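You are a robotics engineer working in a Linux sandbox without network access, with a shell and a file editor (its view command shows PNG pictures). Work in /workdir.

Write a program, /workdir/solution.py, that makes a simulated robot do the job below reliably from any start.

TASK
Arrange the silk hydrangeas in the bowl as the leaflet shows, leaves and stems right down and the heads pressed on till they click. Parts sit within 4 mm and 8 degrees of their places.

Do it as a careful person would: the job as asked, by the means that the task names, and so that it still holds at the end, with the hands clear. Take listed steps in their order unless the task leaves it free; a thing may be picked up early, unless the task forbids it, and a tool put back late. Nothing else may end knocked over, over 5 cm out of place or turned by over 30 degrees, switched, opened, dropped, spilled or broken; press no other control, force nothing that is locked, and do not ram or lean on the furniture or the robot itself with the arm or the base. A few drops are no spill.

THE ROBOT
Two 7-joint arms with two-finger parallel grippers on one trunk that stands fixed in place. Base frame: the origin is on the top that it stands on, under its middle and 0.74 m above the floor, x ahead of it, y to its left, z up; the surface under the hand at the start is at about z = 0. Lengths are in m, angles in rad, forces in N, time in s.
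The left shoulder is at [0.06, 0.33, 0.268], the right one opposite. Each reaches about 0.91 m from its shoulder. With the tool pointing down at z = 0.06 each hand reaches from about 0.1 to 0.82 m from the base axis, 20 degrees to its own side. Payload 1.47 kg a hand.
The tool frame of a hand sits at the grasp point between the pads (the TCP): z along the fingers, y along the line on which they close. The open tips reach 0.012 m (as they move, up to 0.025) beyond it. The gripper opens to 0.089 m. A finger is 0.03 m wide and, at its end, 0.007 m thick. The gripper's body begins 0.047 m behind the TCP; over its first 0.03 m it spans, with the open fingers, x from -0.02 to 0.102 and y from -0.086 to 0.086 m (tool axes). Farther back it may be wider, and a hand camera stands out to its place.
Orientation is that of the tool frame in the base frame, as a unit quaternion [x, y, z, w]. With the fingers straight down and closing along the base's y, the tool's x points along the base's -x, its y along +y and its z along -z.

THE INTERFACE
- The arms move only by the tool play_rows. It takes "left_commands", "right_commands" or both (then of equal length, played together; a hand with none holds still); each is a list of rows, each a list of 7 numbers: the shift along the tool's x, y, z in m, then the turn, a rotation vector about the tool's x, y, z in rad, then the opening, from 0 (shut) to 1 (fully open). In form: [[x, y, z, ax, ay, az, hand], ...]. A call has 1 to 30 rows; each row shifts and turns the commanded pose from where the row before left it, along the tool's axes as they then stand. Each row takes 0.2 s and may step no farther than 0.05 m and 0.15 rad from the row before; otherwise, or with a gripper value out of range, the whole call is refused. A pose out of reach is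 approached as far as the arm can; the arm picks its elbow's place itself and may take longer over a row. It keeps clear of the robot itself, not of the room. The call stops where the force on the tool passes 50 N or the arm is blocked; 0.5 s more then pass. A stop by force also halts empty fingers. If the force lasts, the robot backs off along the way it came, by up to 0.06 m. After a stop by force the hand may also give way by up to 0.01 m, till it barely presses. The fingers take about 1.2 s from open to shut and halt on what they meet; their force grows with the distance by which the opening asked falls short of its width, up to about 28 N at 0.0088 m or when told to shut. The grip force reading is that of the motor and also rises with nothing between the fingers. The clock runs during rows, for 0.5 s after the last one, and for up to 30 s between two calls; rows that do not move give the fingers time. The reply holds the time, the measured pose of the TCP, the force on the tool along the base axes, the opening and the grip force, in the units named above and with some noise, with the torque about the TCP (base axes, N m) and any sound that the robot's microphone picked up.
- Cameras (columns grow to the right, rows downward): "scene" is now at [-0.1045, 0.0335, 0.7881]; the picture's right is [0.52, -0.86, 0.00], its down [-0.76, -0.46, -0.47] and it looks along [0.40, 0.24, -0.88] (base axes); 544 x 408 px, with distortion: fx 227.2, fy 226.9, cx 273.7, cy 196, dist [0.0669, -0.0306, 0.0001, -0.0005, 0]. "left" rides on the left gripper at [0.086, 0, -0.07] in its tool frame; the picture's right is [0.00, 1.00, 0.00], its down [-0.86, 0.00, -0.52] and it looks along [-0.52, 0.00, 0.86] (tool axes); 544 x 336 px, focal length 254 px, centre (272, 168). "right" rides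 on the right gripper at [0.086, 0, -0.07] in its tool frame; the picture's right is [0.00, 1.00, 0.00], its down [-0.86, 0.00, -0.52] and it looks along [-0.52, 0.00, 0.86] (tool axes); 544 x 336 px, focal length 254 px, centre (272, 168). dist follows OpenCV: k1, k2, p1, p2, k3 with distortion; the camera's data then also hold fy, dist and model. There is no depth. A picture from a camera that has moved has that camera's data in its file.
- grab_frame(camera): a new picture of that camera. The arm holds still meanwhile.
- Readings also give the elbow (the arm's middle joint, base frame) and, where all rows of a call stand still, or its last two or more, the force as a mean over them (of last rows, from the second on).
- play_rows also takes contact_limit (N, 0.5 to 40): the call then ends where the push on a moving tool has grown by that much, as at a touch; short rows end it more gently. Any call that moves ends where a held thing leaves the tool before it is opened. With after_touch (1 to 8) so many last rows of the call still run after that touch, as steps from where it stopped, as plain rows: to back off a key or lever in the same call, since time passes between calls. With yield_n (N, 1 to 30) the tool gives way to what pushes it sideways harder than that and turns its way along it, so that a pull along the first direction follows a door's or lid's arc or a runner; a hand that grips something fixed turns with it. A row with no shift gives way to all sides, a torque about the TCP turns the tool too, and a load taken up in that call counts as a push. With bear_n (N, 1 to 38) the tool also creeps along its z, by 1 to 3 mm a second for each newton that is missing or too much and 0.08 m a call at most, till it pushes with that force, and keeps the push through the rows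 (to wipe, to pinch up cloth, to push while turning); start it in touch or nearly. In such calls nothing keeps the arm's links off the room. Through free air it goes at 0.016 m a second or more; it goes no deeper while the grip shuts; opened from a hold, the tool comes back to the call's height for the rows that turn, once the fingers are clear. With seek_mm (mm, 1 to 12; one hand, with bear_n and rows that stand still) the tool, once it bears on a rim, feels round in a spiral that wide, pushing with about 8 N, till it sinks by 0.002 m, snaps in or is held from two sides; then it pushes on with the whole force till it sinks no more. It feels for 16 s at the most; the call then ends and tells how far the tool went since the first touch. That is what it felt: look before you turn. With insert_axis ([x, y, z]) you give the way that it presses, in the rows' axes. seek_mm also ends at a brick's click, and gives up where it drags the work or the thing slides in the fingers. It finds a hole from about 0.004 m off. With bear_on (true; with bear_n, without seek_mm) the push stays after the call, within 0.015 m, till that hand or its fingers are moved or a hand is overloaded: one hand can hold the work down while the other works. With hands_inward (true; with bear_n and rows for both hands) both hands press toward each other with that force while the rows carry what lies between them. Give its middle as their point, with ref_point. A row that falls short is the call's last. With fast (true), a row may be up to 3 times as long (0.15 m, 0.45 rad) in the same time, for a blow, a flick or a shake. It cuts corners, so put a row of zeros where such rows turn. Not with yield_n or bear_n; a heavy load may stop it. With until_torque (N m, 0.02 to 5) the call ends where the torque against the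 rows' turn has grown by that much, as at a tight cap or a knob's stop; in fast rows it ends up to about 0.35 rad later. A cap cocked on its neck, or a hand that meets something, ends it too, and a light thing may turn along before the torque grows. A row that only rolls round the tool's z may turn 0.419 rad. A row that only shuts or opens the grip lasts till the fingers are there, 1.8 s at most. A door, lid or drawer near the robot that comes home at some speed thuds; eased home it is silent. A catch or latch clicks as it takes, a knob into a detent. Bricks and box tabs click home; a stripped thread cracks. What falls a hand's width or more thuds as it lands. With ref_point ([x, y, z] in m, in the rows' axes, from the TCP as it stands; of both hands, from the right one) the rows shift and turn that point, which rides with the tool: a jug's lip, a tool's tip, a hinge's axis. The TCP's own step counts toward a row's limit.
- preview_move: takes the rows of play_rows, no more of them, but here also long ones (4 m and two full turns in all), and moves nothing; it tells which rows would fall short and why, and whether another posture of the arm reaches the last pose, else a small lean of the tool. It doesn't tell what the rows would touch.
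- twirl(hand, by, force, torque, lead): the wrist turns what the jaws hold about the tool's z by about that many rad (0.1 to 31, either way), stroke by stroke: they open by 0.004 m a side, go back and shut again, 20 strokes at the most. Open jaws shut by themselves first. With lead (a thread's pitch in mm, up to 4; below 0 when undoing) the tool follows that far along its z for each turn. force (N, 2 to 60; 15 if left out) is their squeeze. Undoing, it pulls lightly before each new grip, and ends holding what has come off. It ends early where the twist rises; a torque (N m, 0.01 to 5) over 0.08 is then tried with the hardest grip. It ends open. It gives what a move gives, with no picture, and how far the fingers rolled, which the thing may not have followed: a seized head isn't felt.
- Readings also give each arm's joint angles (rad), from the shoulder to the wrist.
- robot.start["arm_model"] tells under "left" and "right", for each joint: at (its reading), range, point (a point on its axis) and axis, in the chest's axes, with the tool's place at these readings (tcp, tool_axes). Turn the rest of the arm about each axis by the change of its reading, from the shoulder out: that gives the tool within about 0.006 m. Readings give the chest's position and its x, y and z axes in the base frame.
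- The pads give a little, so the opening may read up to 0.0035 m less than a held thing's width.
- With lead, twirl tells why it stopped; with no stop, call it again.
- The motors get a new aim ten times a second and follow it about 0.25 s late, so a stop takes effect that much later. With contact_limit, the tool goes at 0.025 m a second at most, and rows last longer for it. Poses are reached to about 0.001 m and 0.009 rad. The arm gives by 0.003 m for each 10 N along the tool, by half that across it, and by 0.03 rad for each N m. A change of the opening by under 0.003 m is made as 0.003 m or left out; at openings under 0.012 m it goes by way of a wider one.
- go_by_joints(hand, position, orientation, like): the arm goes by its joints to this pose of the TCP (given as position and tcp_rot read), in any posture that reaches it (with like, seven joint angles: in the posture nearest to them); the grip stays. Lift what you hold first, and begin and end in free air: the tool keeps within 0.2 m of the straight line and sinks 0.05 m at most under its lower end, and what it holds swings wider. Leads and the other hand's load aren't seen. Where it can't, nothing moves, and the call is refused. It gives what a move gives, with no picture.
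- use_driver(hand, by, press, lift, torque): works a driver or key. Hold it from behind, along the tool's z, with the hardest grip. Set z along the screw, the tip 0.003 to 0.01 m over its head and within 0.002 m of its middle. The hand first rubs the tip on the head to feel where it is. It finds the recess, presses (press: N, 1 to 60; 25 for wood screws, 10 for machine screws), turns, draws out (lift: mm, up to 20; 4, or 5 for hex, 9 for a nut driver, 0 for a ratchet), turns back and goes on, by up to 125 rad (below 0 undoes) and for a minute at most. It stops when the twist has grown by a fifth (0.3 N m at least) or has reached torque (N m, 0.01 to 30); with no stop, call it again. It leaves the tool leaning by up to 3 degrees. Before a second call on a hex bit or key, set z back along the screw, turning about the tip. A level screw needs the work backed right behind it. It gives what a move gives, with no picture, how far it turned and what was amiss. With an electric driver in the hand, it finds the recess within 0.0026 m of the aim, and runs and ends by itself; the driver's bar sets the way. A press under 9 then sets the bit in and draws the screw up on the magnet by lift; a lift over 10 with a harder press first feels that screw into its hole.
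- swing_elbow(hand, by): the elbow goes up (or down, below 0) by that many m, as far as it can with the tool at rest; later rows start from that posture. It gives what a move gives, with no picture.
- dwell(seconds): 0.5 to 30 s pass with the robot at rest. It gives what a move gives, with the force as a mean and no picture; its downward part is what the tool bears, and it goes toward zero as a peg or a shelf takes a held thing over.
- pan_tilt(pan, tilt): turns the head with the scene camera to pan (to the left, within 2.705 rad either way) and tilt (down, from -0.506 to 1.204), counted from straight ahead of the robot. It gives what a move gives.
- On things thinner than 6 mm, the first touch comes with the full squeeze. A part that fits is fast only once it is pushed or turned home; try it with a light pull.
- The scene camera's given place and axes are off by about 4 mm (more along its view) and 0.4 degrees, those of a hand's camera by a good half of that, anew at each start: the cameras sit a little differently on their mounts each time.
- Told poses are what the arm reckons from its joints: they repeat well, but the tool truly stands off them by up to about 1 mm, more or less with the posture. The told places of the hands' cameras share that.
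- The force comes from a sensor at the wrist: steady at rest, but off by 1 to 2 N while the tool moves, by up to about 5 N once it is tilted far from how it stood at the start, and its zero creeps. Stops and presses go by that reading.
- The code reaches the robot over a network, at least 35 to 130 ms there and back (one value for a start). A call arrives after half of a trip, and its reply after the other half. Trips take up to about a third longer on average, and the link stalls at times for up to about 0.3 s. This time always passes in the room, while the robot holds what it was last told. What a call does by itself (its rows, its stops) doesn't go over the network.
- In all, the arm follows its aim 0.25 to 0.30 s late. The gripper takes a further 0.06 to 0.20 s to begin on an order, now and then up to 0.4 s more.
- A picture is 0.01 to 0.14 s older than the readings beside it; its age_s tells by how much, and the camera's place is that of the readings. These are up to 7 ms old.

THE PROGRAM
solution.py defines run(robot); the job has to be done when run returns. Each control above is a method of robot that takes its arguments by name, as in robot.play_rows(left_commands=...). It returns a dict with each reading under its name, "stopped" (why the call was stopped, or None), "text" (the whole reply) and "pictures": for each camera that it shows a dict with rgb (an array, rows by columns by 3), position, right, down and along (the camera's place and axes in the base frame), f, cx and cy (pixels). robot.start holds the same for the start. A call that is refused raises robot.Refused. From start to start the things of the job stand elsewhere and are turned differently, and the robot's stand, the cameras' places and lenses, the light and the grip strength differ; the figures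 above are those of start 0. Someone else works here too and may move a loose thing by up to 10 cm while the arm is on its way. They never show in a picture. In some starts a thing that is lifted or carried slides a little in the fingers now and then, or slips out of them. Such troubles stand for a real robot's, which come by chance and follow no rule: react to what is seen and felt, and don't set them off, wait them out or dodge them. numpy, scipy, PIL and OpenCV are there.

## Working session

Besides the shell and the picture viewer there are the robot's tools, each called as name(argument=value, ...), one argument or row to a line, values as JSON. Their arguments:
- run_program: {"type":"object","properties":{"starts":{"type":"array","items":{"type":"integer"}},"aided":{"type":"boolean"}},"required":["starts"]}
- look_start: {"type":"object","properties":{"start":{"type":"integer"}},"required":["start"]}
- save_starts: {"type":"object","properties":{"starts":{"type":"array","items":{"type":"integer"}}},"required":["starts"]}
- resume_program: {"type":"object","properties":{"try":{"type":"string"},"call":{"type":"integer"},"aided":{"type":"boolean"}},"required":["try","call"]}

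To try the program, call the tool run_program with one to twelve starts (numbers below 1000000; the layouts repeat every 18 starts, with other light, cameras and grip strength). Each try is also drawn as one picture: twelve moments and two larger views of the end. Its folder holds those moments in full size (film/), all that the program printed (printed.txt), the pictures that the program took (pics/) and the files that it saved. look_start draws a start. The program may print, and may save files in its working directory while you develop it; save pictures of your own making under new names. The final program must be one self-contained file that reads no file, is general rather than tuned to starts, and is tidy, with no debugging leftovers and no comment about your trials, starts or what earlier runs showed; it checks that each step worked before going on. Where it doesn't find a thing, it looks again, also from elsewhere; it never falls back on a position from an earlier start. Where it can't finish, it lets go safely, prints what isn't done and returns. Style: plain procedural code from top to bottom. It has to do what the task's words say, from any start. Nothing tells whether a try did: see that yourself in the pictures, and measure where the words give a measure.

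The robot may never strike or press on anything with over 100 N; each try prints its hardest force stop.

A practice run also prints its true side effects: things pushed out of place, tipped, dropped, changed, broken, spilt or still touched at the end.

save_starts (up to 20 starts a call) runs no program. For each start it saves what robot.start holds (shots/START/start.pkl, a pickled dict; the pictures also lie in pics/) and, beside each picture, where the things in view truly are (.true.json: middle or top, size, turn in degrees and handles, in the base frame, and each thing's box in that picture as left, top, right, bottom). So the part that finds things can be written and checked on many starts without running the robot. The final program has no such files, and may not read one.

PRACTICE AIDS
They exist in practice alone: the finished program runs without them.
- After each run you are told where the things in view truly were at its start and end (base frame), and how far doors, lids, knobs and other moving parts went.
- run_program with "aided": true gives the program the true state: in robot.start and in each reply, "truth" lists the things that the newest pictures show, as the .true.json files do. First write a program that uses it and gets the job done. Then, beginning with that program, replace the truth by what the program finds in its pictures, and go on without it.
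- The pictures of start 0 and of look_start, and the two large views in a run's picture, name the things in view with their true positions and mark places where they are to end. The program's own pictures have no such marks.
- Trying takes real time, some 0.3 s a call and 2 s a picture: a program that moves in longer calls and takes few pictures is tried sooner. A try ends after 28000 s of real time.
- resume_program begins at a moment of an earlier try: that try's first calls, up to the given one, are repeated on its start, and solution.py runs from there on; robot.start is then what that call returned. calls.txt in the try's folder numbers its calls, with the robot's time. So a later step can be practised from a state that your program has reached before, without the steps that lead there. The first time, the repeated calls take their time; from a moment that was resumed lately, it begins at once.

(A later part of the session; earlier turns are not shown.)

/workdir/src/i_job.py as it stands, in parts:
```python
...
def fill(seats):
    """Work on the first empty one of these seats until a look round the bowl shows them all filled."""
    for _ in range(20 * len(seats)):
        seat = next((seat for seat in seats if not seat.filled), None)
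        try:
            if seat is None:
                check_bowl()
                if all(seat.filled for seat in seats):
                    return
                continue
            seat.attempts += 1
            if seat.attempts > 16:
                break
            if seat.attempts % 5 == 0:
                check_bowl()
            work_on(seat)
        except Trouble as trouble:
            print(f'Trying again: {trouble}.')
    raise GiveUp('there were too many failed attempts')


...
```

run_program(
  starts=[216,220,221,222,223,224,225,226,227,228,229,231],
)

```text
start 216: the program ran to its end; ended at 770 s after 536 calls; force stops 1, the hardest at 50 N; side effects: none; picture: runs/022_start216/film.png
truly, at the start (base frame, m): hydrangea leaf middle [0.407, 0.05, 0.027], turned -1.0 degrees; hydrangea leaf middle [0.373, -0.032, 0.038], turned -180.0 degrees; hydrangea leaf middle [0.373, -0.096, 0.038], turned -180.0 degrees; hydrangea leaf middle [0.261, 0.032, 0.038], turned -180.0 degrees; hydrangea leaf middle [0.261, -0.032, 0.038], turned -180.0 degrees; hydrangea leaf middle [0.244, -0.133, 0.019], turned 30.0 degrees; long stem middle [0.402, 0.098, 0.07], turned -90.0 degrees; short stem middle [0.252, 0.098, 0.052], turned -90.0 degrees; short stem middle [0.282, 0.098, 0.052], turned -90.0 degrees; short stem middle [0.312, 0.098, 0.052], turned -90.0 degrees; short stem middle [0.342, 0.098, 0.052], turned -90.0 degrees; short stem middle [0.372, 0.098, 0.052], turned -90.0 degrees; pink hydrangea head middle [0.322, 0.583, 0.049], turned -90.0 degrees; white hydrangea head middle [0.242, 0.663, 0.049], turned -90.0 degrees; blue hydrangea head middle [0.402, 0.583, 0.049], turned -90.0 degrees; white hydrangea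 head middle [0.322, 0.663, 0.049], turned -90.0 degrees
truly, at the end (base frame, m): hydrangea leaf middle [0.399, 0.347, 0.074], turned 30.0 degrees; hydrangea leaf middle [0.297, 0.406, 0.074], turned 90.0 degrees; hydrangea leaf middle [0.297, 0.17, 0.074], turned -90.0 degrees; hydrangea leaf middle [0.195, 0.229, 0.074], turned -150.0 degrees; hydrangea leaf middle [0.195, 0.347, 0.074], turned 150.0 degrees; hydrangea leaf middle [0.399, 0.23, 0.074], turned -30.0 degrees; long stem middle [0.296, 0.288, 0.099], turned -90.0 degrees; short stem middle [0.237, 0.288, 0.081], turned -30.0 degrees; short stem middle [0.327, 0.236, 0.081], turned -119.0 degrees; short stem middle [0.267, 0.236, 0.081], turned -62.0 degrees; short stem middle [0.357, 0.288, 0.081], turned -115.0 degrees; pink hydrangea head middle [0.296, 0.289, 0.165], turned -91.0 degrees; white hydrangea head middle [0.237, 0.288, 0.129], turned -90.0 degrees; blue hydrangea head middle [0.267, 0.34, 0.129], turned -60.0 degrees; white hydrangea head middle [0.327, 0.34, 0.129], turned -90.0 degrees; blue hydrangea head middle [0.267, 0.236, 0.129], turned -120.0 degrees
The arrangement is complete.

start 220: the program ran to its end; ended at 762 s after 540 calls; force stops 0; side effects: none; picture: runs/022_start220/film.png
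truly, at the start (base frame, m): hydrangea leaf middle [0.373, 0.032, 0.038], turned -180.0 degrees; hydrangea leaf middle [0.373, -0.032, 0.038], turned -180.0 degrees; hydrangea leaf middle [0.486, -0.053, 0.023], turned -103.0 degrees; hydrangea leaf middle [0.261, 0.032, 0.038], turned -180.0 degrees; hydrangea leaf middle [0.261, -0.032, 0.038], turned 180.0 degrees; hydrangea leaf middle [0.261, -0.096, 0.038], turned -180.0 degrees; long stem middle [0.402, 0.098, 0.07], turned -90.0 degrees; short stem middle [0.222, 0.098, 0.052], turned -90.0 degrees; short stem middle [0.252, 0.098, 0.052], turned -90.0 degrees; short stem middle [0.282, 0.098, 0.052], turned -90.0 degrees; short stem middle [0.312, 0.098, 0.052], turned -90.0 degrees; short stem middle [0.342, 0.098, 0.052], turned -90.0 degrees; short stem middle [0.372, 0.098, 0.052], turned -90.0 degrees; pink hydrangea head middle [0.322, 0.583, 0.049], turned -90.0 degrees; white hydrangea head middle [0.242, 0.663, 0.049], turned -90.0 degrees; blue hydrangea head middle [0.402, 0.583, 0.049], turned -90.0 degrees
truly, at the end (base frame, m): hydrangea leaf middle [0.195, 0.229, 0.074], turned -150.0 degrees; hydrangea leaf middle [0.297, 0.406, 0.074], turned 90.0 degrees; hydrangea leaf middle [0.399, 0.229, 0.074], turned -30.0 degrees; hydrangea leaf middle [0.195, 0.347, 0.074], turned 150.0 degrees; hydrangea leaf middle [0.298, 0.17, 0.074], turned -90.0 degrees; hydrangea leaf middle [0.399, 0.346, 0.074], turned 30.0 degrees; long stem middle [0.297, 0.288, 0.099], turned -90.0 degrees; short stem middle [0.358, 0.288, 0.081], turned 151.0 degrees; short stem middle [0.327, 0.236, 0.081], turned -59.0 degrees; short stem middle [0.267, 0.236, 0.081], turned -61.0 degrees; short stem middle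 [0.237, 0.287, 0.081], turned -19.0 degrees; pink hydrangea head middle [0.298, 0.288, 0.165], turned -90.0 degrees; white hydrangea head middle [0.327, 0.34, 0.129], turned -90.0 degrees; blue hydrangea head middle [0.267, 0.34, 0.129], turned -60.0 degrees; white hydrangea head middle [0.237, 0.288, 0.129], turned -90.0 degrees; blue hydrangea head middle [0.267, 0.236, 0.129], turned -120.0 degrees
The arrangement is complete.

start 221: the program ran to its end; ended at 700 s after 499 calls; force stops 0; side effects: none; picture: runs/022_start221/film.png
truly, at the start (base frame, m): hydrangea leaf middle [0.47, 0.058, 0.016], turned 169.0 degrees; hydrangea leaf middle [0.373, -0.032, 0.038], turned -180.0 degrees; hydrangea leaf middle [0.373, -0.096, 0.038], turned -180.0 degrees; hydrangea leaf middle [0.261, 0.032, 0.038], turned -180.0 degrees; hydrangea leaf middle [0.261, -0.032, 0.038], turned -180.0 degrees; hydrangea leaf middle [0.261, -0.096, 0.038], turned -180.0 degrees; long stem middle [0.402, 0.098, 0.07], turned -90.0 degrees; short stem middle [0.312, 0.098, 0.052], turned -90.0 degrees; short stem middle [0.342, 0.098, 0.052], turned -90.0 degrees; short stem middle [0.372, 0.098, 0.052], turned -90.0 degrees; pink hydrangea head middle [0.322, 0.583, 0.049], turned -90.0 degrees; white hydrangea head middle [0.242, 0.663, 0.049], turned -90.0 degrees; blue hydrangea head middle [0.402, 0.583, 0.049], turned -90.0 degrees; white hydrangea head middle [0.322, 0.663, 0.049], turned -90.0 degrees; blue hydrangea head middle [0.242, 0.503, 0.049], turned -90.0 degrees; blue hydrangea head middle [0.242, 0.583, 0.049], turned -90.0 degrees
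truly, at the end (base frame, m): hydrangea leaf middle [0.195, 0.347, 0.074], turned 150.0 degrees; hydrangea leaf middle [0.297, 0.406, 0.074], turned 90.0 degrees; hydrangea leaf middle [0.399, 0.229, 0.074], turned -30.0 degrees; hydrangea leaf middle [0.195, 0.229, 0.074], turned -150.0 degrees; hydrangea leaf middle [0.297, 0.17, 0.074], turned -90.0 degrees; hydrangea leaf middle [0.399, 0.346, 0.074], turned 30.0 degrees; long stem middle [0.297, 0.288, 0.099], turned -90.0 degrees; short stem middle [0.237, 0.288, 0.081], turned -149.0 degrees; short stem middle [0.357, 0.288, 0.081], turned -150.0 degrees; short stem middle [0.327, 0.236, 0.081], turned -118.0 degrees; short stem middle [0.267, 0.236, 0.081], turned -61.0 degrees; pink hydrangea head middle [0.298, 0.288, 0.165], turned -90.0 degrees; white hydrangea head middle [0.237, 0.288, 0.129], turned -90.0 degrees; blue hydrangea head middle [0.267, 0.34, 0.129], turned -60.0 degrees; white hydrangea head middle [0.327, 0.34, 0.129], turned -90.0 degrees; blue hydrangea head middle [0.267, 0.236, 0.129], turned -121.0 degrees
The arrangement is complete.

start 222: the program ran to its end; ended at 737 s after 503 calls; force stops 0; side effects: none; picture: runs/022_start222/film.png
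truly, at the start (base frame, m): hydrangea leaf middle [0.482, 0.067, 0.016], turned 3.0 degrees; hydrangea leaf middle [0.482, -0.058, 0.023], turned -97.0 degrees; hydrangea leaf middle [0.373, -0.096, 0.038], turned 180.0 degrees; hydrangea leaf middle [0.261, 0.032, 0.038], turned 180.0 degrees; hydrangea leaf middle [0.261, -0.032, 0.038], turned 180.0 degrees; hydrangea leaf middle [0.261, -0.096, 0.038], turned 180.0 degrees; long stem middle [0.402, 0.098, 0.07], turned -90.0 degrees; short stem middle [0.222, 0.098, 0.052], turned -90.0 degrees; short stem middle [0.252, 0.098, 0.052], turned -90.0 degrees; short stem middle [0.282, 0.098, 0.052], turned -90.0 degrees; short stem middle [0.312, 0.098, 0.052], turned -90.0 degrees; short stem middle [0.342, 0.098, 0.052], turned -90.0 degrees; short stem middle [0.372, 0.098, 0.052], turned -90.0 degrees; pink hydrangea head middle [0.322, 0.583, 0.049], turned -90.0 degrees; blue hydrangea head middle [0.402, 0.583, 0.049], turned -90.0 degrees; white hydrangea head middle [0.322, 0.663, 0.049], turned -90.0 degrees
truly, at the end (base frame, m): hydrangea leaf middle [0.399, 0.23, 0.074], turned -30.0 degrees; hydrangea leaf middle [0.399, 0.347, 0.074], turned 30.0 degrees; hydrangea leaf middle [0.298, 0.17, 0.074], turned -90.0 degrees; hydrangea leaf middle [0.196, 0.229, 0.074], turned -150.0 degrees; hydrangea leaf middle [0.195, 0.346, 0.074], turned 150.0 degrees; hydrangea leaf middle [0.297, 0.405, 0.074], turned 90.0 degrees; long stem middle [0.297, 0.288, 0.099], turned -89.0 degrees; short stem middle [0.358, 0.288, 0.081], turned -150.0 degrees; short stem middle [0.327, 0.236, 0.081], turned 0.0 degrees; short stem middle [0.267, 0.236, 0.081], turned -60.0 degrees; short stem middle [0.237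, 0.287, 0.081], turned -44.0 degrees; pink hydrangea head middle [0.297, 0.288, 0.165], turned -90.0 degrees; white hydrangea head middle [0.327, 0.34, 0.129], turned -89.0 degrees; blue hydrangea head middle [0.358, 0.288, 0.129], turned 1.0 degrees; white hydrangea head middle [0.237, 0.287, 0.129], turned -90.0 degrees; blue hydrangea head middle [0.267, 0.236, 0.129], turned -120.0 degrees
The arrangement is complete.

start 223: the program ran to its end; ended at 712 s after 521 calls; force stops 0; side effects: none; picture: runs/022_start223/film.png
truly, at the start (base frame, m): hydrangea leaf middle [0.373, 0.032, 0.038], turned 180.0 degrees; hydrangea leaf middle [0.373, -0.032, 0.038], turned 180.0 degrees; hydrangea leaf middle [0.372, -0.179, 0.022], turned -31.0 degrees; hydrangea leaf middle [0.261, 0.032, 0.038], turned 180.0 degrees; hydrangea leaf middle [0.261, -0.032, 0.038], turned 180.0 degrees; hydrangea leaf middle [0.261, -0.096, 0.038], turned 180.0 degrees; long stem middle [0.402, 0.098, 0.07], turned -90.0 degrees; short stem middle [0.372, 0.098, 0.052], turned -90.0 degrees; pink hydrangea head middle [0.322, 0.583, 0.049], turned -90.0 degrees; white hydrangea head middle [0.242, 0.663, 0.049], turned -90.0 degrees; blue hydrangea head middle [0.402, 0.583, 0.049], turned -90.0 degrees; white hydrangea head middle [0.322, 0.663, 0.049], turned -90.0 degrees; blue hydrangea head middle [0.242, 0.503, 0.049], turned -90.0 degrees; white hydrangea head middle [0.322, 0.503, 0.049], turned -90.0 degrees; blue hydrangea head middle [0.242, 0.583, 0.049], turned -90.0 degrees; purple face cloth middle [0.606, -0.021, 0.027], its own corners [[0.63, 0.092, 0.003], [0.665, -0.027, 0.005], [0.569, -0.134, 0.003], [0.666, 0.001, 0.039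]], 22% lying open
truly, at the end (base frame, m): hydrangea leaf middle [0.399, 0.346, 0.074], turned 30.0 degrees; hydrangea leaf middle [0.297, 0.406, 0.074], turned 90.0 degrees; hydrangea leaf middle [0.399, 0.229, 0.074], turned -30.0 degrees; hydrangea leaf middle [0.195, 0.23, 0.074], turned -150.0 degrees; hydrangea leaf middle [0.195, 0.346, 0.074], turned 150.0 degrees; hydrangea leaf middle [0.297, 0.17, 0.074], turned -90.0 degrees; long stem middle [0.297, 0.288, 0.099], turned -91.0 degrees; short stem middle [0.358, 0.288, 0.081], turned -149.0 degrees; short stem middle [0.327, 0.236, 0.081], turned 15.0 degrees; short stem middle [0.267, 0.236, 0.081], turned -62.0 degrees; short stem middle [0.237, 0.288, 0.081], turned -45.0 degrees; pink hydrangea head middle [0.297, 0.289, 0.165], turned -90.0 degrees; white hydrangea head middle [0.327, 0.34, 0.129], turned -90.0 degrees; blue hydrangea head middle [0.358, 0.288, 0.129], turned 0.0 degrees; white hydrangea head middle [0.237, 0.288, 0.129], turned -90.0 degrees; blue hydrangea head middle [0.267, 0.34, 0.129], turned -61.0 degrees
The arrangement is complete.

start 224: the program ran to its end; ended at 755 s after 535 calls; force stops 0; side effects: none; picture: runs/022_start224/film.png
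truly, at the start (base frame, m): hydrangea leaf middle [0.48, 0.016, 0.016], turned -160.0 degrees; hydrangea leaf middle [0.373, -0.032, 0.038], turned 180.0 degrees; hydrangea leaf middle [0.373, -0.096, 0.038], turned 180.0 degrees; hydrangea leaf middle [0.261, 0.032, 0.038], turned 180.0 degrees; hydrangea leaf middle [0.261, -0.032, 0.038], turned 180.0 degrees; hydrangea leaf middle [0.218, -0.123, 0.009], turned 140.0 degrees; long stem middle [0.402, 0.098, 0.07], turned -90.0 degrees; short stem middle [0.222, 0.098, 0.052], turned -90.0 degrees; short stem middle [0.252, 0.098, 0.052], turned -90.0 degrees; short stem middle [0.282, 0.098, 0.052], turned -90.0 degrees; short stem middle [0.312, 0.098, 0.052], turned -90.0 degrees; short stem middle [0.342, 0.098, 0.052], turned -90.0 degrees; short stem middle [0.372, 0.098, 0.052], turned -90.0 degrees; pink hydrangea head middle [0.322, 0.583, 0.049], turned -90.0 degrees; white hydrangea head middle [0.242, 0.663, 0.049], turned -90.0 degrees; blue hydrangea head middle [0.402, 0.583, 0.049], turned -90.0 degrees
truly, at the end (base frame, m): hydrangea leaf middle [0.399, 0.23, 0.074], turned -30.0 degrees; hydrangea leaf middle [0.297, 0.406, 0.074], turned 90.0 degrees; hydrangea leaf middle [0.298, 0.17, 0.074], turned -90.0 degrees; hydrangea leaf middle [0.195, 0.347, 0.074], turned 150.0 degrees; hydrangea leaf middle [0.195, 0.229, 0.074], turned -150.0 degrees; hydrangea leaf middle [0.399, 0.347, 0.074], turned 30.0 degrees; long stem middle [0.298, 0.288, 0.099], turned -91.0 degrees; short stem middle [0.327, 0.236, 0.081], turned -59.0 degrees; short stem middle [0.267, 0.236, 0.081], turned -61.0 degrees; short stem middle [0.357, 0.288, 0.081], turned 150.0 degrees; short stem middle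 [0.237, 0.287, 0.081], turned -45.0 degrees; pink hydrangea head middle [0.298, 0.288, 0.165], turned -91.0 degrees; white hydrangea head middle [0.237, 0.287, 0.129], turned -89.0 degrees; blue hydrangea head middle [0.267, 0.34, 0.129], turned -60.0 degrees; white hydrangea head middle [0.327, 0.34, 0.129], turned -90.0 degrees; blue hydrangea head middle [0.267, 0.236, 0.129], turned -121.0 degrees
The arrangement is complete.

start 225: the program ran to its end; ended at 732 s after 531 calls; force stops 0; side effects: none; picture: runs/022_start225/film.png
truly, at the start (base frame, m): hydrangea leaf middle [0.373, 0.032, 0.038], turned 180.0 degrees; hydrangea leaf middle [0.5, -0.026, 0.016], turned 60.0 degrees; hydrangea leaf middle [0.373, -0.096, 0.038], turned 180.0 degrees; hydrangea leaf middle [0.261, 0.032, 0.038], turned 180.0 degrees; hydrangea leaf middle [0.261, -0.032, 0.038], turned 180.0 degrees; hydrangea leaf middle [0.261, -0.096, 0.038], turned 180.0 degrees; long stem middle [0.402, 0.098, 0.07], turned -90.0 degrees; short stem middle [0.222, 0.098, 0.052], turned -90.0 degrees; short stem middle [0.252, 0.098, 0.052], turned -90.0 degrees; short stem middle [0.282, 0.098, 0.052], turned -90.0 degrees; short stem middle [0.312, 0.098, 0.052], turned -90.0 degrees; short stem middle [0.342, 0.098, 0.052], turned -90.0 degrees; short stem middle [0.372, 0.098, 0.052], turned -90.0 degrees; pink hydrangea head middle [0.322, 0.583, 0.049], turned -90.0 degrees; blue hydrangea head middle [0.402, 0.583, 0.049], turned -90.0 degrees; white hydrangea head middle [0.322, 0.663, 0.049], turned -90.0 degrees
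truly, at the end (base frame, m): hydrangea leaf middle [0.399, 0.346, 0.074], turned 30.0 degrees; hydrangea leaf middle [0.399, 0.229, 0.074], turned -30.0 degrees; hydrangea leaf middle [0.298, 0.17, 0.074], turned -90.0 degrees; hydrangea leaf middle [0.196, 0.228, 0.074], turned -150.0 degrees; hydrangea leaf middle [0.195, 0.346, 0.074], turned 150.0 degrees; hydrangea leaf middle [0.297, 0.405, 0.074], turned 90.0 degrees; long stem middle [0.296, 0.288, 0.099], turned -70.0 degrees; short stem middle [0.327, 0.235, 0.081], turned -119.0 degrees; short stem middle [0.268, 0.235, 0.081], turned -68.0 degrees; short stem middle [0.237, 0.287, 0.081], turned -135.0 degrees; short stem middle [0.357, 0.288, 0.081], turned -150.0 degrees; pink hydrangea head middle [0.296, 0.288, 0.165], turned -90.0 degrees; white hydrangea head middle [0.327, 0.339, 0.129], turned -90.0 degrees; blue hydrangea head middle [0.267, 0.339, 0.129], turned -61.0 degrees; white hydrangea head middle [0.237, 0.287, 0.129], turned -89.0 degrees; blue hydrangea head middle [0.267, 0.236, 0.129], turned -120.0 degrees
The arrangement is complete.

start 226: the program ran to its end; ended at 725 s after 507 calls; force stops 0; side effects: none; picture: runs/022_start226/film.png
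truly, at the start (base frame, m): hydrangea leaf middle [0.373, 0.032, 0.038], turned -180.0 degrees; hydrangea leaf middle [0.373, -0.032, 0.038], turned -180.0 degrees; hydrangea leaf middle [0.477, -0.043, 0.023], turned 65.0 degrees; hydrangea leaf middle [0.261, 0.032, 0.038], turned -180.0 degrees; hydrangea leaf middle [0.261, -0.032, 0.038], turned -180.0 degrees; hydrangea leaf middle [0.261, -0.096, 0.038], turned -180.0 degrees; long stem middle [0.402, 0.098, 0.07], turned -90.0 degrees; short stem middle [0.312, 0.098, 0.052], turned -90.0 degrees; short stem middle [0.342, 0.098, 0.052], turned -90.0 degrees; short stem middle [0.372, 0.098, 0.052], turned -90.0 degrees; pink hydrangea head middle [0.322, 0.583, 0.049], turned -90.0 degrees; blue hydrangea head middle [0.402, 0.583, 0.049], turned -90.0 degrees; white hydrangea head middle [0.322, 0.663, 0.049], turned -90.0 degrees; white hydrangea head middle [0.322, 0.503, 0.049], turned -90.0 degrees; purple face cloth middle [0.606, -0.021, 0.027], its own corners [[0.63, 0.092, 0.003], [0.665, -0.027, 0.005], [0.569, -0.134, 0.003], [0.666, 0.002, 0.039]], 22% lying open; flower bowl middle [0.297, 0.288, 0.046], turned -90.0 degrees
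truly, at the end (base frame, m): hydrangea leaf middle [0.399, 0.347, 0.074], turned 30.0 degrees; hydrangea leaf middle [0.297, 0.406, 0.074], turned 90.0 degrees; hydrangea leaf middle [0.399, 0.229, 0.074], turned -30.0 degrees; hydrangea leaf middle [0.195, 0.347, 0.074], turned 150.0 degrees; hydrangea leaf middle [0.195, 0.229, 0.074], turned -150.0 degrees; hydrangea leaf middle [0.297, 0.171, 0.074], turned -90.0 degrees; long stem middle [0.297, 0.288, 0.099], turned -90.0 degrees; short stem middle [0.237, 0.288, 0.081], turned -30.0 degrees; short stem middle [0.327, 0.236, 0.081], turned -66.0 degrees; short stem middle [0.267, 0.236, 0.081], turned -61.0 degrees; short stem middle [0.357, 0.288, 0.081], turned 150.0 degrees; pink hydrangea head middle [0.297, 0.288, 0.165], turned -90.0 degrees; white hydrangea head middle [0.327, 0.34, 0.129], turned -90.0 degrees; blue hydrangea head middle [0.267, 0.34, 0.129], turned -60.0 degrees; white hydrangea head middle [0.236, 0.288, 0.129], turned -82.0 degrees; blue hydrangea head middle [0.267, 0.236, 0.129], turned -121.0 degrees
The arrangement is complete.

start 227: the program ran to its end; ended at 710 s after 502 calls; force stops 0; side effects: none; picture: runs/022_start227/film.png
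truly, at the start (base frame, m): hydrangea leaf middle [0.373, 0.032, 0.038], turned -180.0 degrees; hydrangea leaf middle [0.477, 0.003, 0.016], turned -174.0 degrees; hydrangea leaf middle [0.373, -0.096, 0.038], turned -180.0 degrees; hydrangea leaf middle [0.261, 0.032, 0.038], turned -180.0 degrees; hydrangea leaf middle [0.261, -0.032, 0.038], turned -180.0 degrees; hydrangea leaf middle [0.261, -0.096, 0.038], turned -180.0 degrees; long stem middle [0.402, 0.098, 0.07], turned -90.0 degrees; short stem middle [0.282, 0.098, 0.052], turned -90.0 degrees; short stem middle [0.312, 0.098, 0.052], turned -90.0 degrees; short stem middle [0.342, 0.098, 0.052], turned -90.0 degrees; short stem middle [0.372, 0.098, 0.052], turned -90.0 degrees; pink hydrangea head middle [0.322, 0.583, 0.049], turned -90.0 degrees; blue hydrangea head middle [0.402, 0.583, 0.049], turned -90.0 degrees; white hydrangea head middle [0.322, 0.663, 0.049], turned -90.0 degrees; white hydrangea head middle [0.322, 0.503, 0.049], turned -90.0 degrees; flower bowl middle [0.297, 0.288, 0.046], turned -90.0 degrees
truly, at the end (base frame, m): hydrangea leaf middle [0.195, 0.23, 0.074], turned -150.0 degrees; hydrangea leaf middle [0.399, 0.23, 0.074], turned -30.0 degrees; hydrangea leaf middle [0.297, 0.171, 0.074], turned -90.0 degrees; hydrangea leaf middle [0.195, 0.347, 0.074], turned 150.0 degrees; hydrangea leaf middle [0.297, 0.406, 0.074], turned 90.0 degrees; hydrangea leaf middle [0.399, 0.347, 0.074], turned 30.0 degrees; long stem middle [0.297, 0.288, 0.099], turned -90.0 degrees; short stem middle [0.357, 0.288, 0.081], turned -89.0 degrees; short stem middle [0.237, 0.288, 0.081], turned -44.0 degrees; short stem middle [0.327, 0.236, 0.081], turned 13.0 degrees; short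 stem middle [0.267, 0.236, 0.081], turned -61.0 degrees; pink hydrangea head middle [0.297, 0.288, 0.165], turned -90.0 degrees; white hydrangea head middle [0.327, 0.34, 0.129], turned -89.0 degrees; blue hydrangea head middle [0.357, 0.289, 0.129], turned 0.0 degrees; white hydrangea head middle [0.237, 0.288, 0.129], turned -90.0 degrees; blue hydrangea head middle [0.267, 0.34, 0.129], turned -61.0 degrees
The arrangement is complete.

start 228: the program ran to its end; ended at 809 s after 585 calls; force stops 0; side effects: none; picture: runs/022_start228/film.png
truly, at the start (base frame, m): hydrangea leaf middle [0.501, -0.005, 0.015], turned -46.0 degrees; hydrangea leaf middle [0.373, -0.032, 0.038], turned -180.0 degrees; hydrangea leaf middle [0.373, -0.096, 0.038], turned -180.0 degrees; hydrangea leaf middle [0.261, 0.032, 0.038], turned -180.0 degrees; hydrangea leaf middle [0.261, -0.032, 0.038], turned -180.0 degrees; hydrangea leaf middle [0.261, -0.096, 0.038], turned -180.0 degrees; long stem middle [0.402, 0.098, 0.07], turned -90.0 degrees; short stem middle [0.222, 0.098, 0.052], turned -90.0 degrees; short stem middle [0.252, 0.098, 0.052], turned -90.0 degrees; short stem middle [0.282, 0.098, 0.052], turned -90.0 degrees; short stem middle [0.312, 0.098, 0.052], turned -90.0 degrees; short stem middle [0.342, 0.098, 0.052], turned -90.0 degrees; short stem middle [0.372, 0.098, 0.052], turned -90.0 degrees; pink hydrangea head middle [0.322, 0.583, 0.049], turned -90.0 degrees; blue hydrangea head middle [0.402, 0.583, 0.049], turned -90.0 degrees; white hydrangea head middle [0.322, 0.663, 0.049], turned -90.0 degrees
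truly, at the end (base frame, m): hydrangea leaf middle [0.399, 0.229, 0.074], turned -30.0 degrees; hydrangea leaf middle [0.297, 0.406, 0.074], turned 90.0 degrees; hydrangea leaf middle [0.399, 0.347, 0.074], turned 30.0 degrees; hydrangea leaf middle [0.195, 0.346, 0.074], turned 150.0 degrees; hydrangea leaf middle [0.195, 0.229, 0.074], turned -150.0 degrees; hydrangea leaf middle [0.298, 0.17, 0.074], turned -90.0 degrees; long stem middle [0.297, 0.288, 0.099], turned -90.0 degrees; short stem middle [0.327, 0.237, 0.081], turned -120.0 degrees; short stem middle [0.267, 0.236, 0.081], turned -60.0 degrees; short stem middle [0.237, 0.288, 0.081], turned -45.0 degrees; short stem middle [0.357, 0.288, 0.081], turned -149.0 degrees; pink hydrangea head middle [0.298, 0.288, 0.165], turned -90.0 degrees; white hydrangea head middle [0.327, 0.34, 0.129], turned -90.0 degrees; blue hydrangea head middle [0.267, 0.34, 0.129], turned -60.0 degrees; white hydrangea head middle [0.237, 0.288, 0.129], turned -80.0 degrees; blue hydrangea head middle [0.267, 0.236, 0.129], turned -120.0 degrees
The arrangement is complete.

start 229: the program ran to its end; ended at 696 s after 495 calls; force stops 0; side effects: none; picture: runs/022_start229/film.png
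truly, at the start (base frame, m): hydrangea leaf middle [0.373, 0.032, 0.038], turned 180.0 degrees; hydrangea leaf middle [0.373, -0.032, 0.038], turned 180.0 degrees; hydrangea leaf middle [0.373, -0.096, 0.038], turned 180.0 degrees; hydrangea leaf middle [0.261, 0.032, 0.038], turned 180.0 degrees; hydrangea leaf middle [0.261, -0.032, 0.038], turned 180.0 degrees; hydrangea leaf middle [0.251, -0.115, 0.023], turned -7.0 degrees; long stem middle [0.402, 0.098, 0.07], turned -90.0 degrees; short stem middle [0.222, 0.098, 0.052], turned -90.0 degrees; short stem middle [0.252, 0.098, 0.052], turned -90.0 degrees; short stem middle [0.282, 0.098, 0.052], turned -90.0 degrees; short stem middle [0.312, 0.098, 0.052], turned -90.0 degrees; short stem middle [0.342, 0.098, 0.052], turned -90.0 degrees; short stem middle [0.372, 0.098, 0.052], turned -90.0 degrees; pink hydrangea head middle [0.322, 0.583, 0.049], turned -90.0 degrees; white hydrangea head middle [0.242, 0.663, 0.049], turned -90.0 degrees; blue hydrangea head middle [0.402, 0.583, 0.049], turned -90.0 degrees
truly, at the end (base frame, m): hydrangea leaf middle [0.195, 0.347, 0.074], turned 150.0 degrees; hydrangea leaf middle [0.297, 0.17, 0.074], turned -90.0 degrees; hydrangea leaf middle [0.399, 0.347, 0.074], turned 30.0 degrees; hydrangea leaf middle [0.195, 0.229, 0.074], turned -150.0 degrees; hydrangea leaf middle [0.297, 0.406, 0.074], turned 90.0 degrees; hydrangea leaf middle [0.399, 0.229, 0.074], turned -30.0 degrees; long stem middle [0.297, 0.288, 0.099], turned -68.0 degrees; short stem middle [0.357, 0.288, 0.081], turned -29.0 degrees; short stem middle [0.327, 0.236, 0.081], turned -119.0 degrees; short stem middle [0.267, 0.236, 0.081], turned -61.0 degrees; short stem middle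 [0.237, 0.288, 0.081], turned -45.0 degrees; pink hydrangea head middle [0.297, 0.288, 0.165], turned -90.0 degrees; white hydrangea head middle [0.325, 0.342, 0.129], turned -90.0 degrees; blue hydrangea head middle [0.357, 0.288, 0.129], turned -180.0 degrees; white hydrangea head middle [0.237, 0.288, 0.129], turned -90.0 degrees; blue hydrangea head middle [0.267, 0.236, 0.129], turned -120.0 degrees
The arrangement is complete.

start 231: the program ran to its end; ended at 725 s after 525 calls; force stops 0; side effects: none; picture: runs/022_start231/film.png
truly, at the start (base frame, m): hydrangea leaf middle [0.488, 0.037, 0.016], turned 146.0 degrees; hydrangea leaf middle [0.373, -0.032, 0.038], turned -180.0 degrees; hydrangea leaf middle [0.373, -0.096, 0.038], turned -180.0 degrees; hydrangea leaf middle [0.261, 0.032, 0.038], turned -180.0 degrees; hydrangea leaf middle [0.261, -0.032, 0.038], turned -180.0 degrees; hydrangea leaf middle [0.261, -0.096, 0.038], turned -180.0 degrees; long stem middle [0.402, 0.098, 0.07], turned -90.0 degrees; short stem middle [0.312, 0.098, 0.052], turned -90.0 degrees; short stem middle [0.342, 0.098, 0.052], turned -90.0 degrees; short stem middle [0.372, 0.098, 0.052], turned -90.0 degrees; pink hydrangea head middle [0.322, 0.583, 0.049], turned -90.0 degrees; blue hydrangea head middle [0.402, 0.583, 0.049], turned -90.0 degrees; white hydrangea head middle [0.322, 0.663, 0.049], turned -90.0 degrees; white hydrangea head middle [0.322, 0.503, 0.049], turned -90.0 degrees; leaflet middle [0.63, 0.348, 0.133], turned -90.0 degrees; flower bowl middle [0.297, 0.288, 0.046], turned -90.0 degrees
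truly, at the end (base frame, m): hydrangea leaf middle [0.399, 0.229, 0.074], turned -30.0 degrees; hydrangea leaf middle [0.195, 0.347, 0.074], turned 150.0 degrees; hydrangea leaf middle [0.399, 0.347, 0.074], turned 30.0 degrees; hydrangea leaf middle [0.195, 0.229, 0.074], turned -150.0 degrees; hydrangea leaf middle [0.297, 0.406, 0.074], turned 90.0 degrees; hydrangea leaf middle [0.297, 0.17, 0.074], turned -90.0 degrees; long stem middle [0.298, 0.288, 0.099], turned -91.0 degrees; short stem middle [0.356, 0.288, 0.081], turned -70.0 degrees; short stem middle [0.327, 0.236, 0.081], turned -118.0 degrees; short stem middle [0.267, 0.236, 0.081], turned -61.0 degrees; short stem middle [0.237, 0.288, 0.081], turned -150.0 degrees; pink hydrangea head middle [0.298, 0.288, 0.165], turned -90.0 degrees; white hydrangea head middle [0.327, 0.34, 0.129], turned -90.0 degrees; blue hydrangea head middle [0.356, 0.288, 0.129], turned 0.0 degrees; white hydrangea head middle [0.237, 0.288, 0.129], turned -90.0 degrees; blue hydrangea head middle [0.265, 0.342, 0.129], turned -60.0 degrees
The arrangement is complete.
```

```bash
cd /workdir; cp -r src /tmp/src_022; for d in runs/022_*; do echo -n "$d: "; grep PRINT $d/out.txt | cut -c1-6,13-90 | tr '\n' ';' | sed 's/Trying again: //g; s/  */ /g'; echo; done; grep -n -i -B8 -A10 "force" runs/022_start216/out.txt | grep -v "refit\|found" | cut -c1-330 | head -60
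```

```text
runs/022_start216:  96.2 the leaf shifted in the fingers.; 319.2 the long stem shifted in the fingers.; 422.7 the short stem shifted in the fingers.; 769.7 The arrangement is complete.;
runs/022_start220:  63.1 the leaf shifted in the fingers.; 761.6 The arrangement is complete.;
runs/022_start221:  699.7 The arrangement is complete.;
runs/022_start222:  736.5 The arrangement is complete.;
runs/022_start223:  712.3 The arrangement is complete.;
runs/022_start224:  754.6 The arrangement is complete.;
runs/022_start225:  731.5 The arrangement is complete.;
runs/022_start226:  281.1 the long stem shifted in the fingers.; 389.7 the short stem shifted in the fingers.; 725.2 The arrangement is complete.;
runs/022_start227:  710.4 The arrangement is complete.;
runs/022_start228:  251.6 the leaf shifted in the fingers.; 397.7 the short stem shifted in the fingers.; 808.8 The arrangement is complete.;
runs/022_start229:  696.5 The arrangement is complete.;
runs/022_start231:  724.7 The arrangement is complete.;
72- 211.8    sink 5 high 0.6 False [ 1. -0.] [1.  0.6 1.5] True
73- 215.4    ease high 0.5 [1.  0.1] tilt 0.4 [ 0.  -0.1  8.3] []
74- 215.4    release [ 0.  -0.1  8.3]
75- 218.6    seat leaf True v47 0.86 [ 0.  -0.3  1.  -0.5  2.4  0.3] 
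76- 218.6 PICK leaf ('right', 22, 20, [246.0, -146.0, 20.0], 'tilt 9')
79- 232.1    close right True 5.3 26.1 [ 0.9 -5.8  3.6]
80: 233.1   play draw_back right False {} [-25.1   8.  195.1  -0.8  -0.5   0.4] [-3.6 -3.6  7.5] ['stopped in row 2 (right hand): the force on the tool passed its limit at 50 N (the readings are from after the stop); the commanded pose is ']
81- 243.2    hold inspect v50 2 0.65 [ 1.2 -1.6  2.  -3.4  0.8  2.2] 
82- 243.2 HANDOVER right
83- 254.4    hold hand_over v52 2 0.53 [-0.5  2.  -0.8  0.8 -0.9  1.8] 
84- 260.0    close left True 11.2 27.9 [-0.7 -1.2  0.7]
85- 275.1    hold inspect v55 3 0.64 [-0.5 -0.1 -1.1 -0.1  1.2 -0.6] 
86- 275.1   put_in [62.0, -36.0, -20.0] yaw -29
87- 277.4    hold put_in v57 2 0.64 [-1.3 -0.2 -0.1 -0.1 -0.9 -0.8] 
88- 281.0    sink 5 high 0.4 False [0.5 0.1] [ 0.3 -0.6  1. ] True
89- 284.7    ease high 0.2 [ 0.5 -0.7] tilt 0.7 [ 0.9 -1.2  7.2] []
90- 284.7    release [ 0.9 -1.2  7.2]
```

View /workdir/runs/022_start216/film.png

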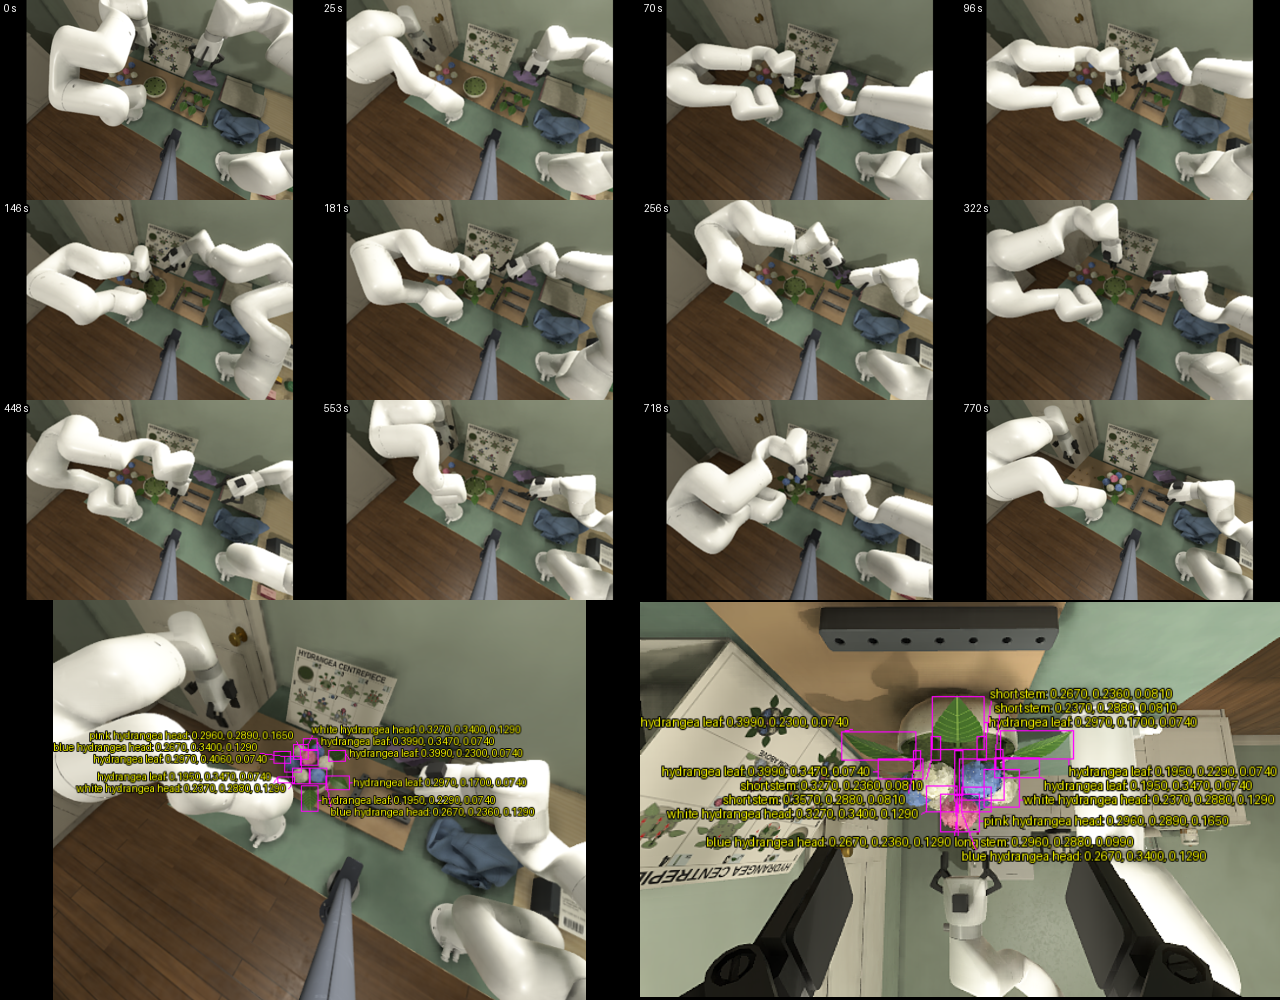

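```bash
cd /workdir; sed -n 76,80p runs/022_start216/out.txt | cut -c1-400; grep -H "passed its limit at" runs/01[5-9]*/out.txt runs/02*/out.txt | cut -c1-190; cat dev/u18.py; python3 dev/u18.py 022_start216:6,7,8,9,48@0.244,-0.133,0.02,70
```

```text
 218.6 PICK leaf ('right', 22, 20, [246.0, -146.0, 20.0], 'tilt 9')
 225.2    refit pick_up v48 1 0.77 [-0.7  0.7 -0.4 -0.1  0.  -0.5] 
 225.2    refit pick_up v48 5 0.72 [-0.  -0.1 -0.2  0.1  0.2 -0. ] 
 232.1    close right True 5.3 26.1 [ 0.9 -5.8  3.6]
 233.1   play draw_back right False {} [-25.1   8.  195.1  -0.8  -0.5   0.4] [-3.6 -3.6  7.5] ['stopped in row 2 (right hand): the force on the tool passed its limit at 50 N (the readings are from after the stop); the commanded pose is ']
runs/018_start91/out.txt: 765.8   play travel left False {} [ 80.7   5.9 -50.4  -1.5  -1.7   0.4] [-0.7  0.7  0.5] ['the left wrist leant on something, up to 52 N', 'hardest press of base, t
runs/018_start91/out.txt: 772.5   play travel left False {} [ 76.2   6.  -48.6  -1.6  -2.4   0. ] [-0.8  0.8  0.6] ['the left wrist leant on something, up to 87 N', 'hardest press of base, t
runs/022_start216/out.txt: 233.1   play draw_back right False {} [-25.1   8.  195.1  -0.8  -0.5   0.4] [-3.6 -3.6  7.5] ['stopped in row 2 (right hand): the force on the tool passed its limi
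# run:n,n,n@x,y,z[,half]  crops round a point
exec(open('/workdir/dev/base.py').read())
ims=[]
for a in sys.argv[1:]:
    run,r=a.split(':'); ns,p=r.split('@'); L=load(run); p=[float(x) for x in p.split(',')]; half=int(p[3]) if len(p)>3 else 80
    for n in map(int,ns.split(',')):
        v=L.at(n); ims.append(draw(v,[],np.array(p[:3])*MM,half=half,scale=160/half,label=run[4:]+' '+str(n)))
cv2.imwrite('/workdir/dev/v.png',stack(ims,4))
```

View /workdir/dev/v.png

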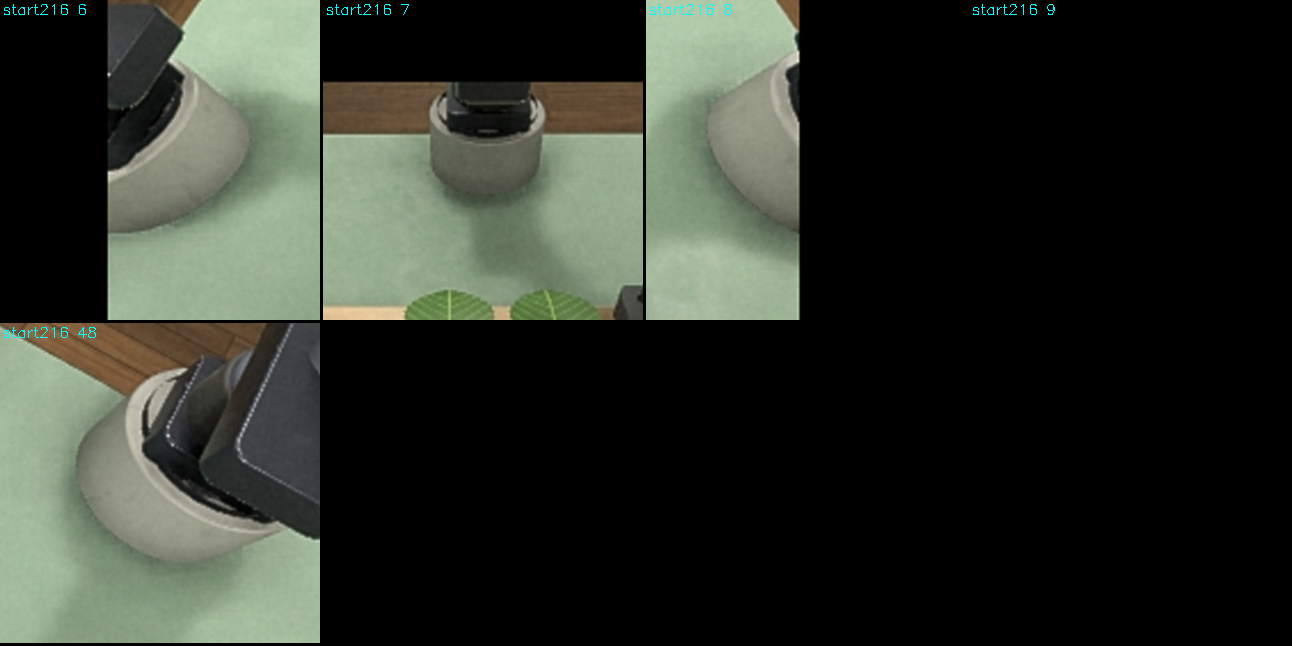

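```bash
cd /workdir; python3 dev/u18.py 022_start216:6,7,8,9,48,49,50@244,-133,20,60; grep -h "PICK leaf ('right'" runs/01[5-7]_start{0,18,36,54,72,90,108}/out.txt runs/02[01]_start{126,144}/out.txt 2>/dev/null | head -20; grep -h "close right" runs/022*/out.txt; ls runs | grep -E "start(0|18|36|54|72|90|108|126|144)$"
```

```text
 293.1 PICK leaf ('right', 4, 0, [244.0, -147.0, 21.0], 'tilt 19')
 111.1 PICK leaf ('right', 49, 0, [186.0, 150.0, 15.0], 'tilt 7')
 212.4 PICK leaf ('right', 55, 10, [341.0, 129.0, 33.0], 'tilt 14')
 367.4 PICK leaf ('right', 31, 0, [406.0, 183.0, 21.0], 'tilt 1')
 448.6 PICK leaf ('right', 4, 0, [245.0, -147.0, 20.0], 'tilt 20')
 496.4 PICK leaf ('right', 6, 0, [398.0, -172.0, 17.0], 'tilt 41')
 229.5 PICK leaf ('right', 12, 0, [246.0, -147.0, 21.0], 'tilt 23')
 298.5 PICK leaf ('right', 6, 0, [256.0, -34.0, 32.0], 'tilt 45')
 350.1 PICK leaf ('right', 87, 0, [377.0, -157.0, 10.0], 'tilt 2')
 439.8 PICK leaf ('right', 5, 0, [367.0, 59.0, 38.0], 'tilt 31')
 488.9 PICK leaf ('right', 5, 0, [370.0, 47.0, 37.0], 'tilt 40')
 563.5 PICK leaf ('right', 156, 10, [415.0, 64.0, 23.0], 'tilt 27')
 596.5 PICK leaf ('right', 25, -35, [415.0, 59.0, 32.0], 'tilt 18')
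 629.6 PICK leaf ('right', 24, 35, [412.0, 57.0, 32.0], 'tilt 19')
 657.0 PICK leaf ('right', 29, -20, [413.0, 53.0, 32.0], 'tilt 37')
 232.1    close right True 5.3 26.1 [ 0.9 -5.8  3.6]
 183.5    close right True 5.3 26.4 [-1.4 -0.7 -0.3]
 214.1    close right True 11.2 28.5 [0.2 0.4 0.2]
 192.4    close right True 3.6 25.1 [ 1.2  0.6 -0.6]
 221.0    close right True 3.6 25.0 [0.4 0.4 0.2]
 104.9    close right True 5.3 26.5 [ 2.5 -1.6  0. ]
 283.2    close right True 3.3 25.4 [ 0.7 -0.5 -0.2]
 225.1    close right True 5.3 26.4 [0.7 0.4 2. ]
004_start0
007_start18
009_start0
012_start0
013_start36
017_start54
019_start108
020_start126
021_start144
```

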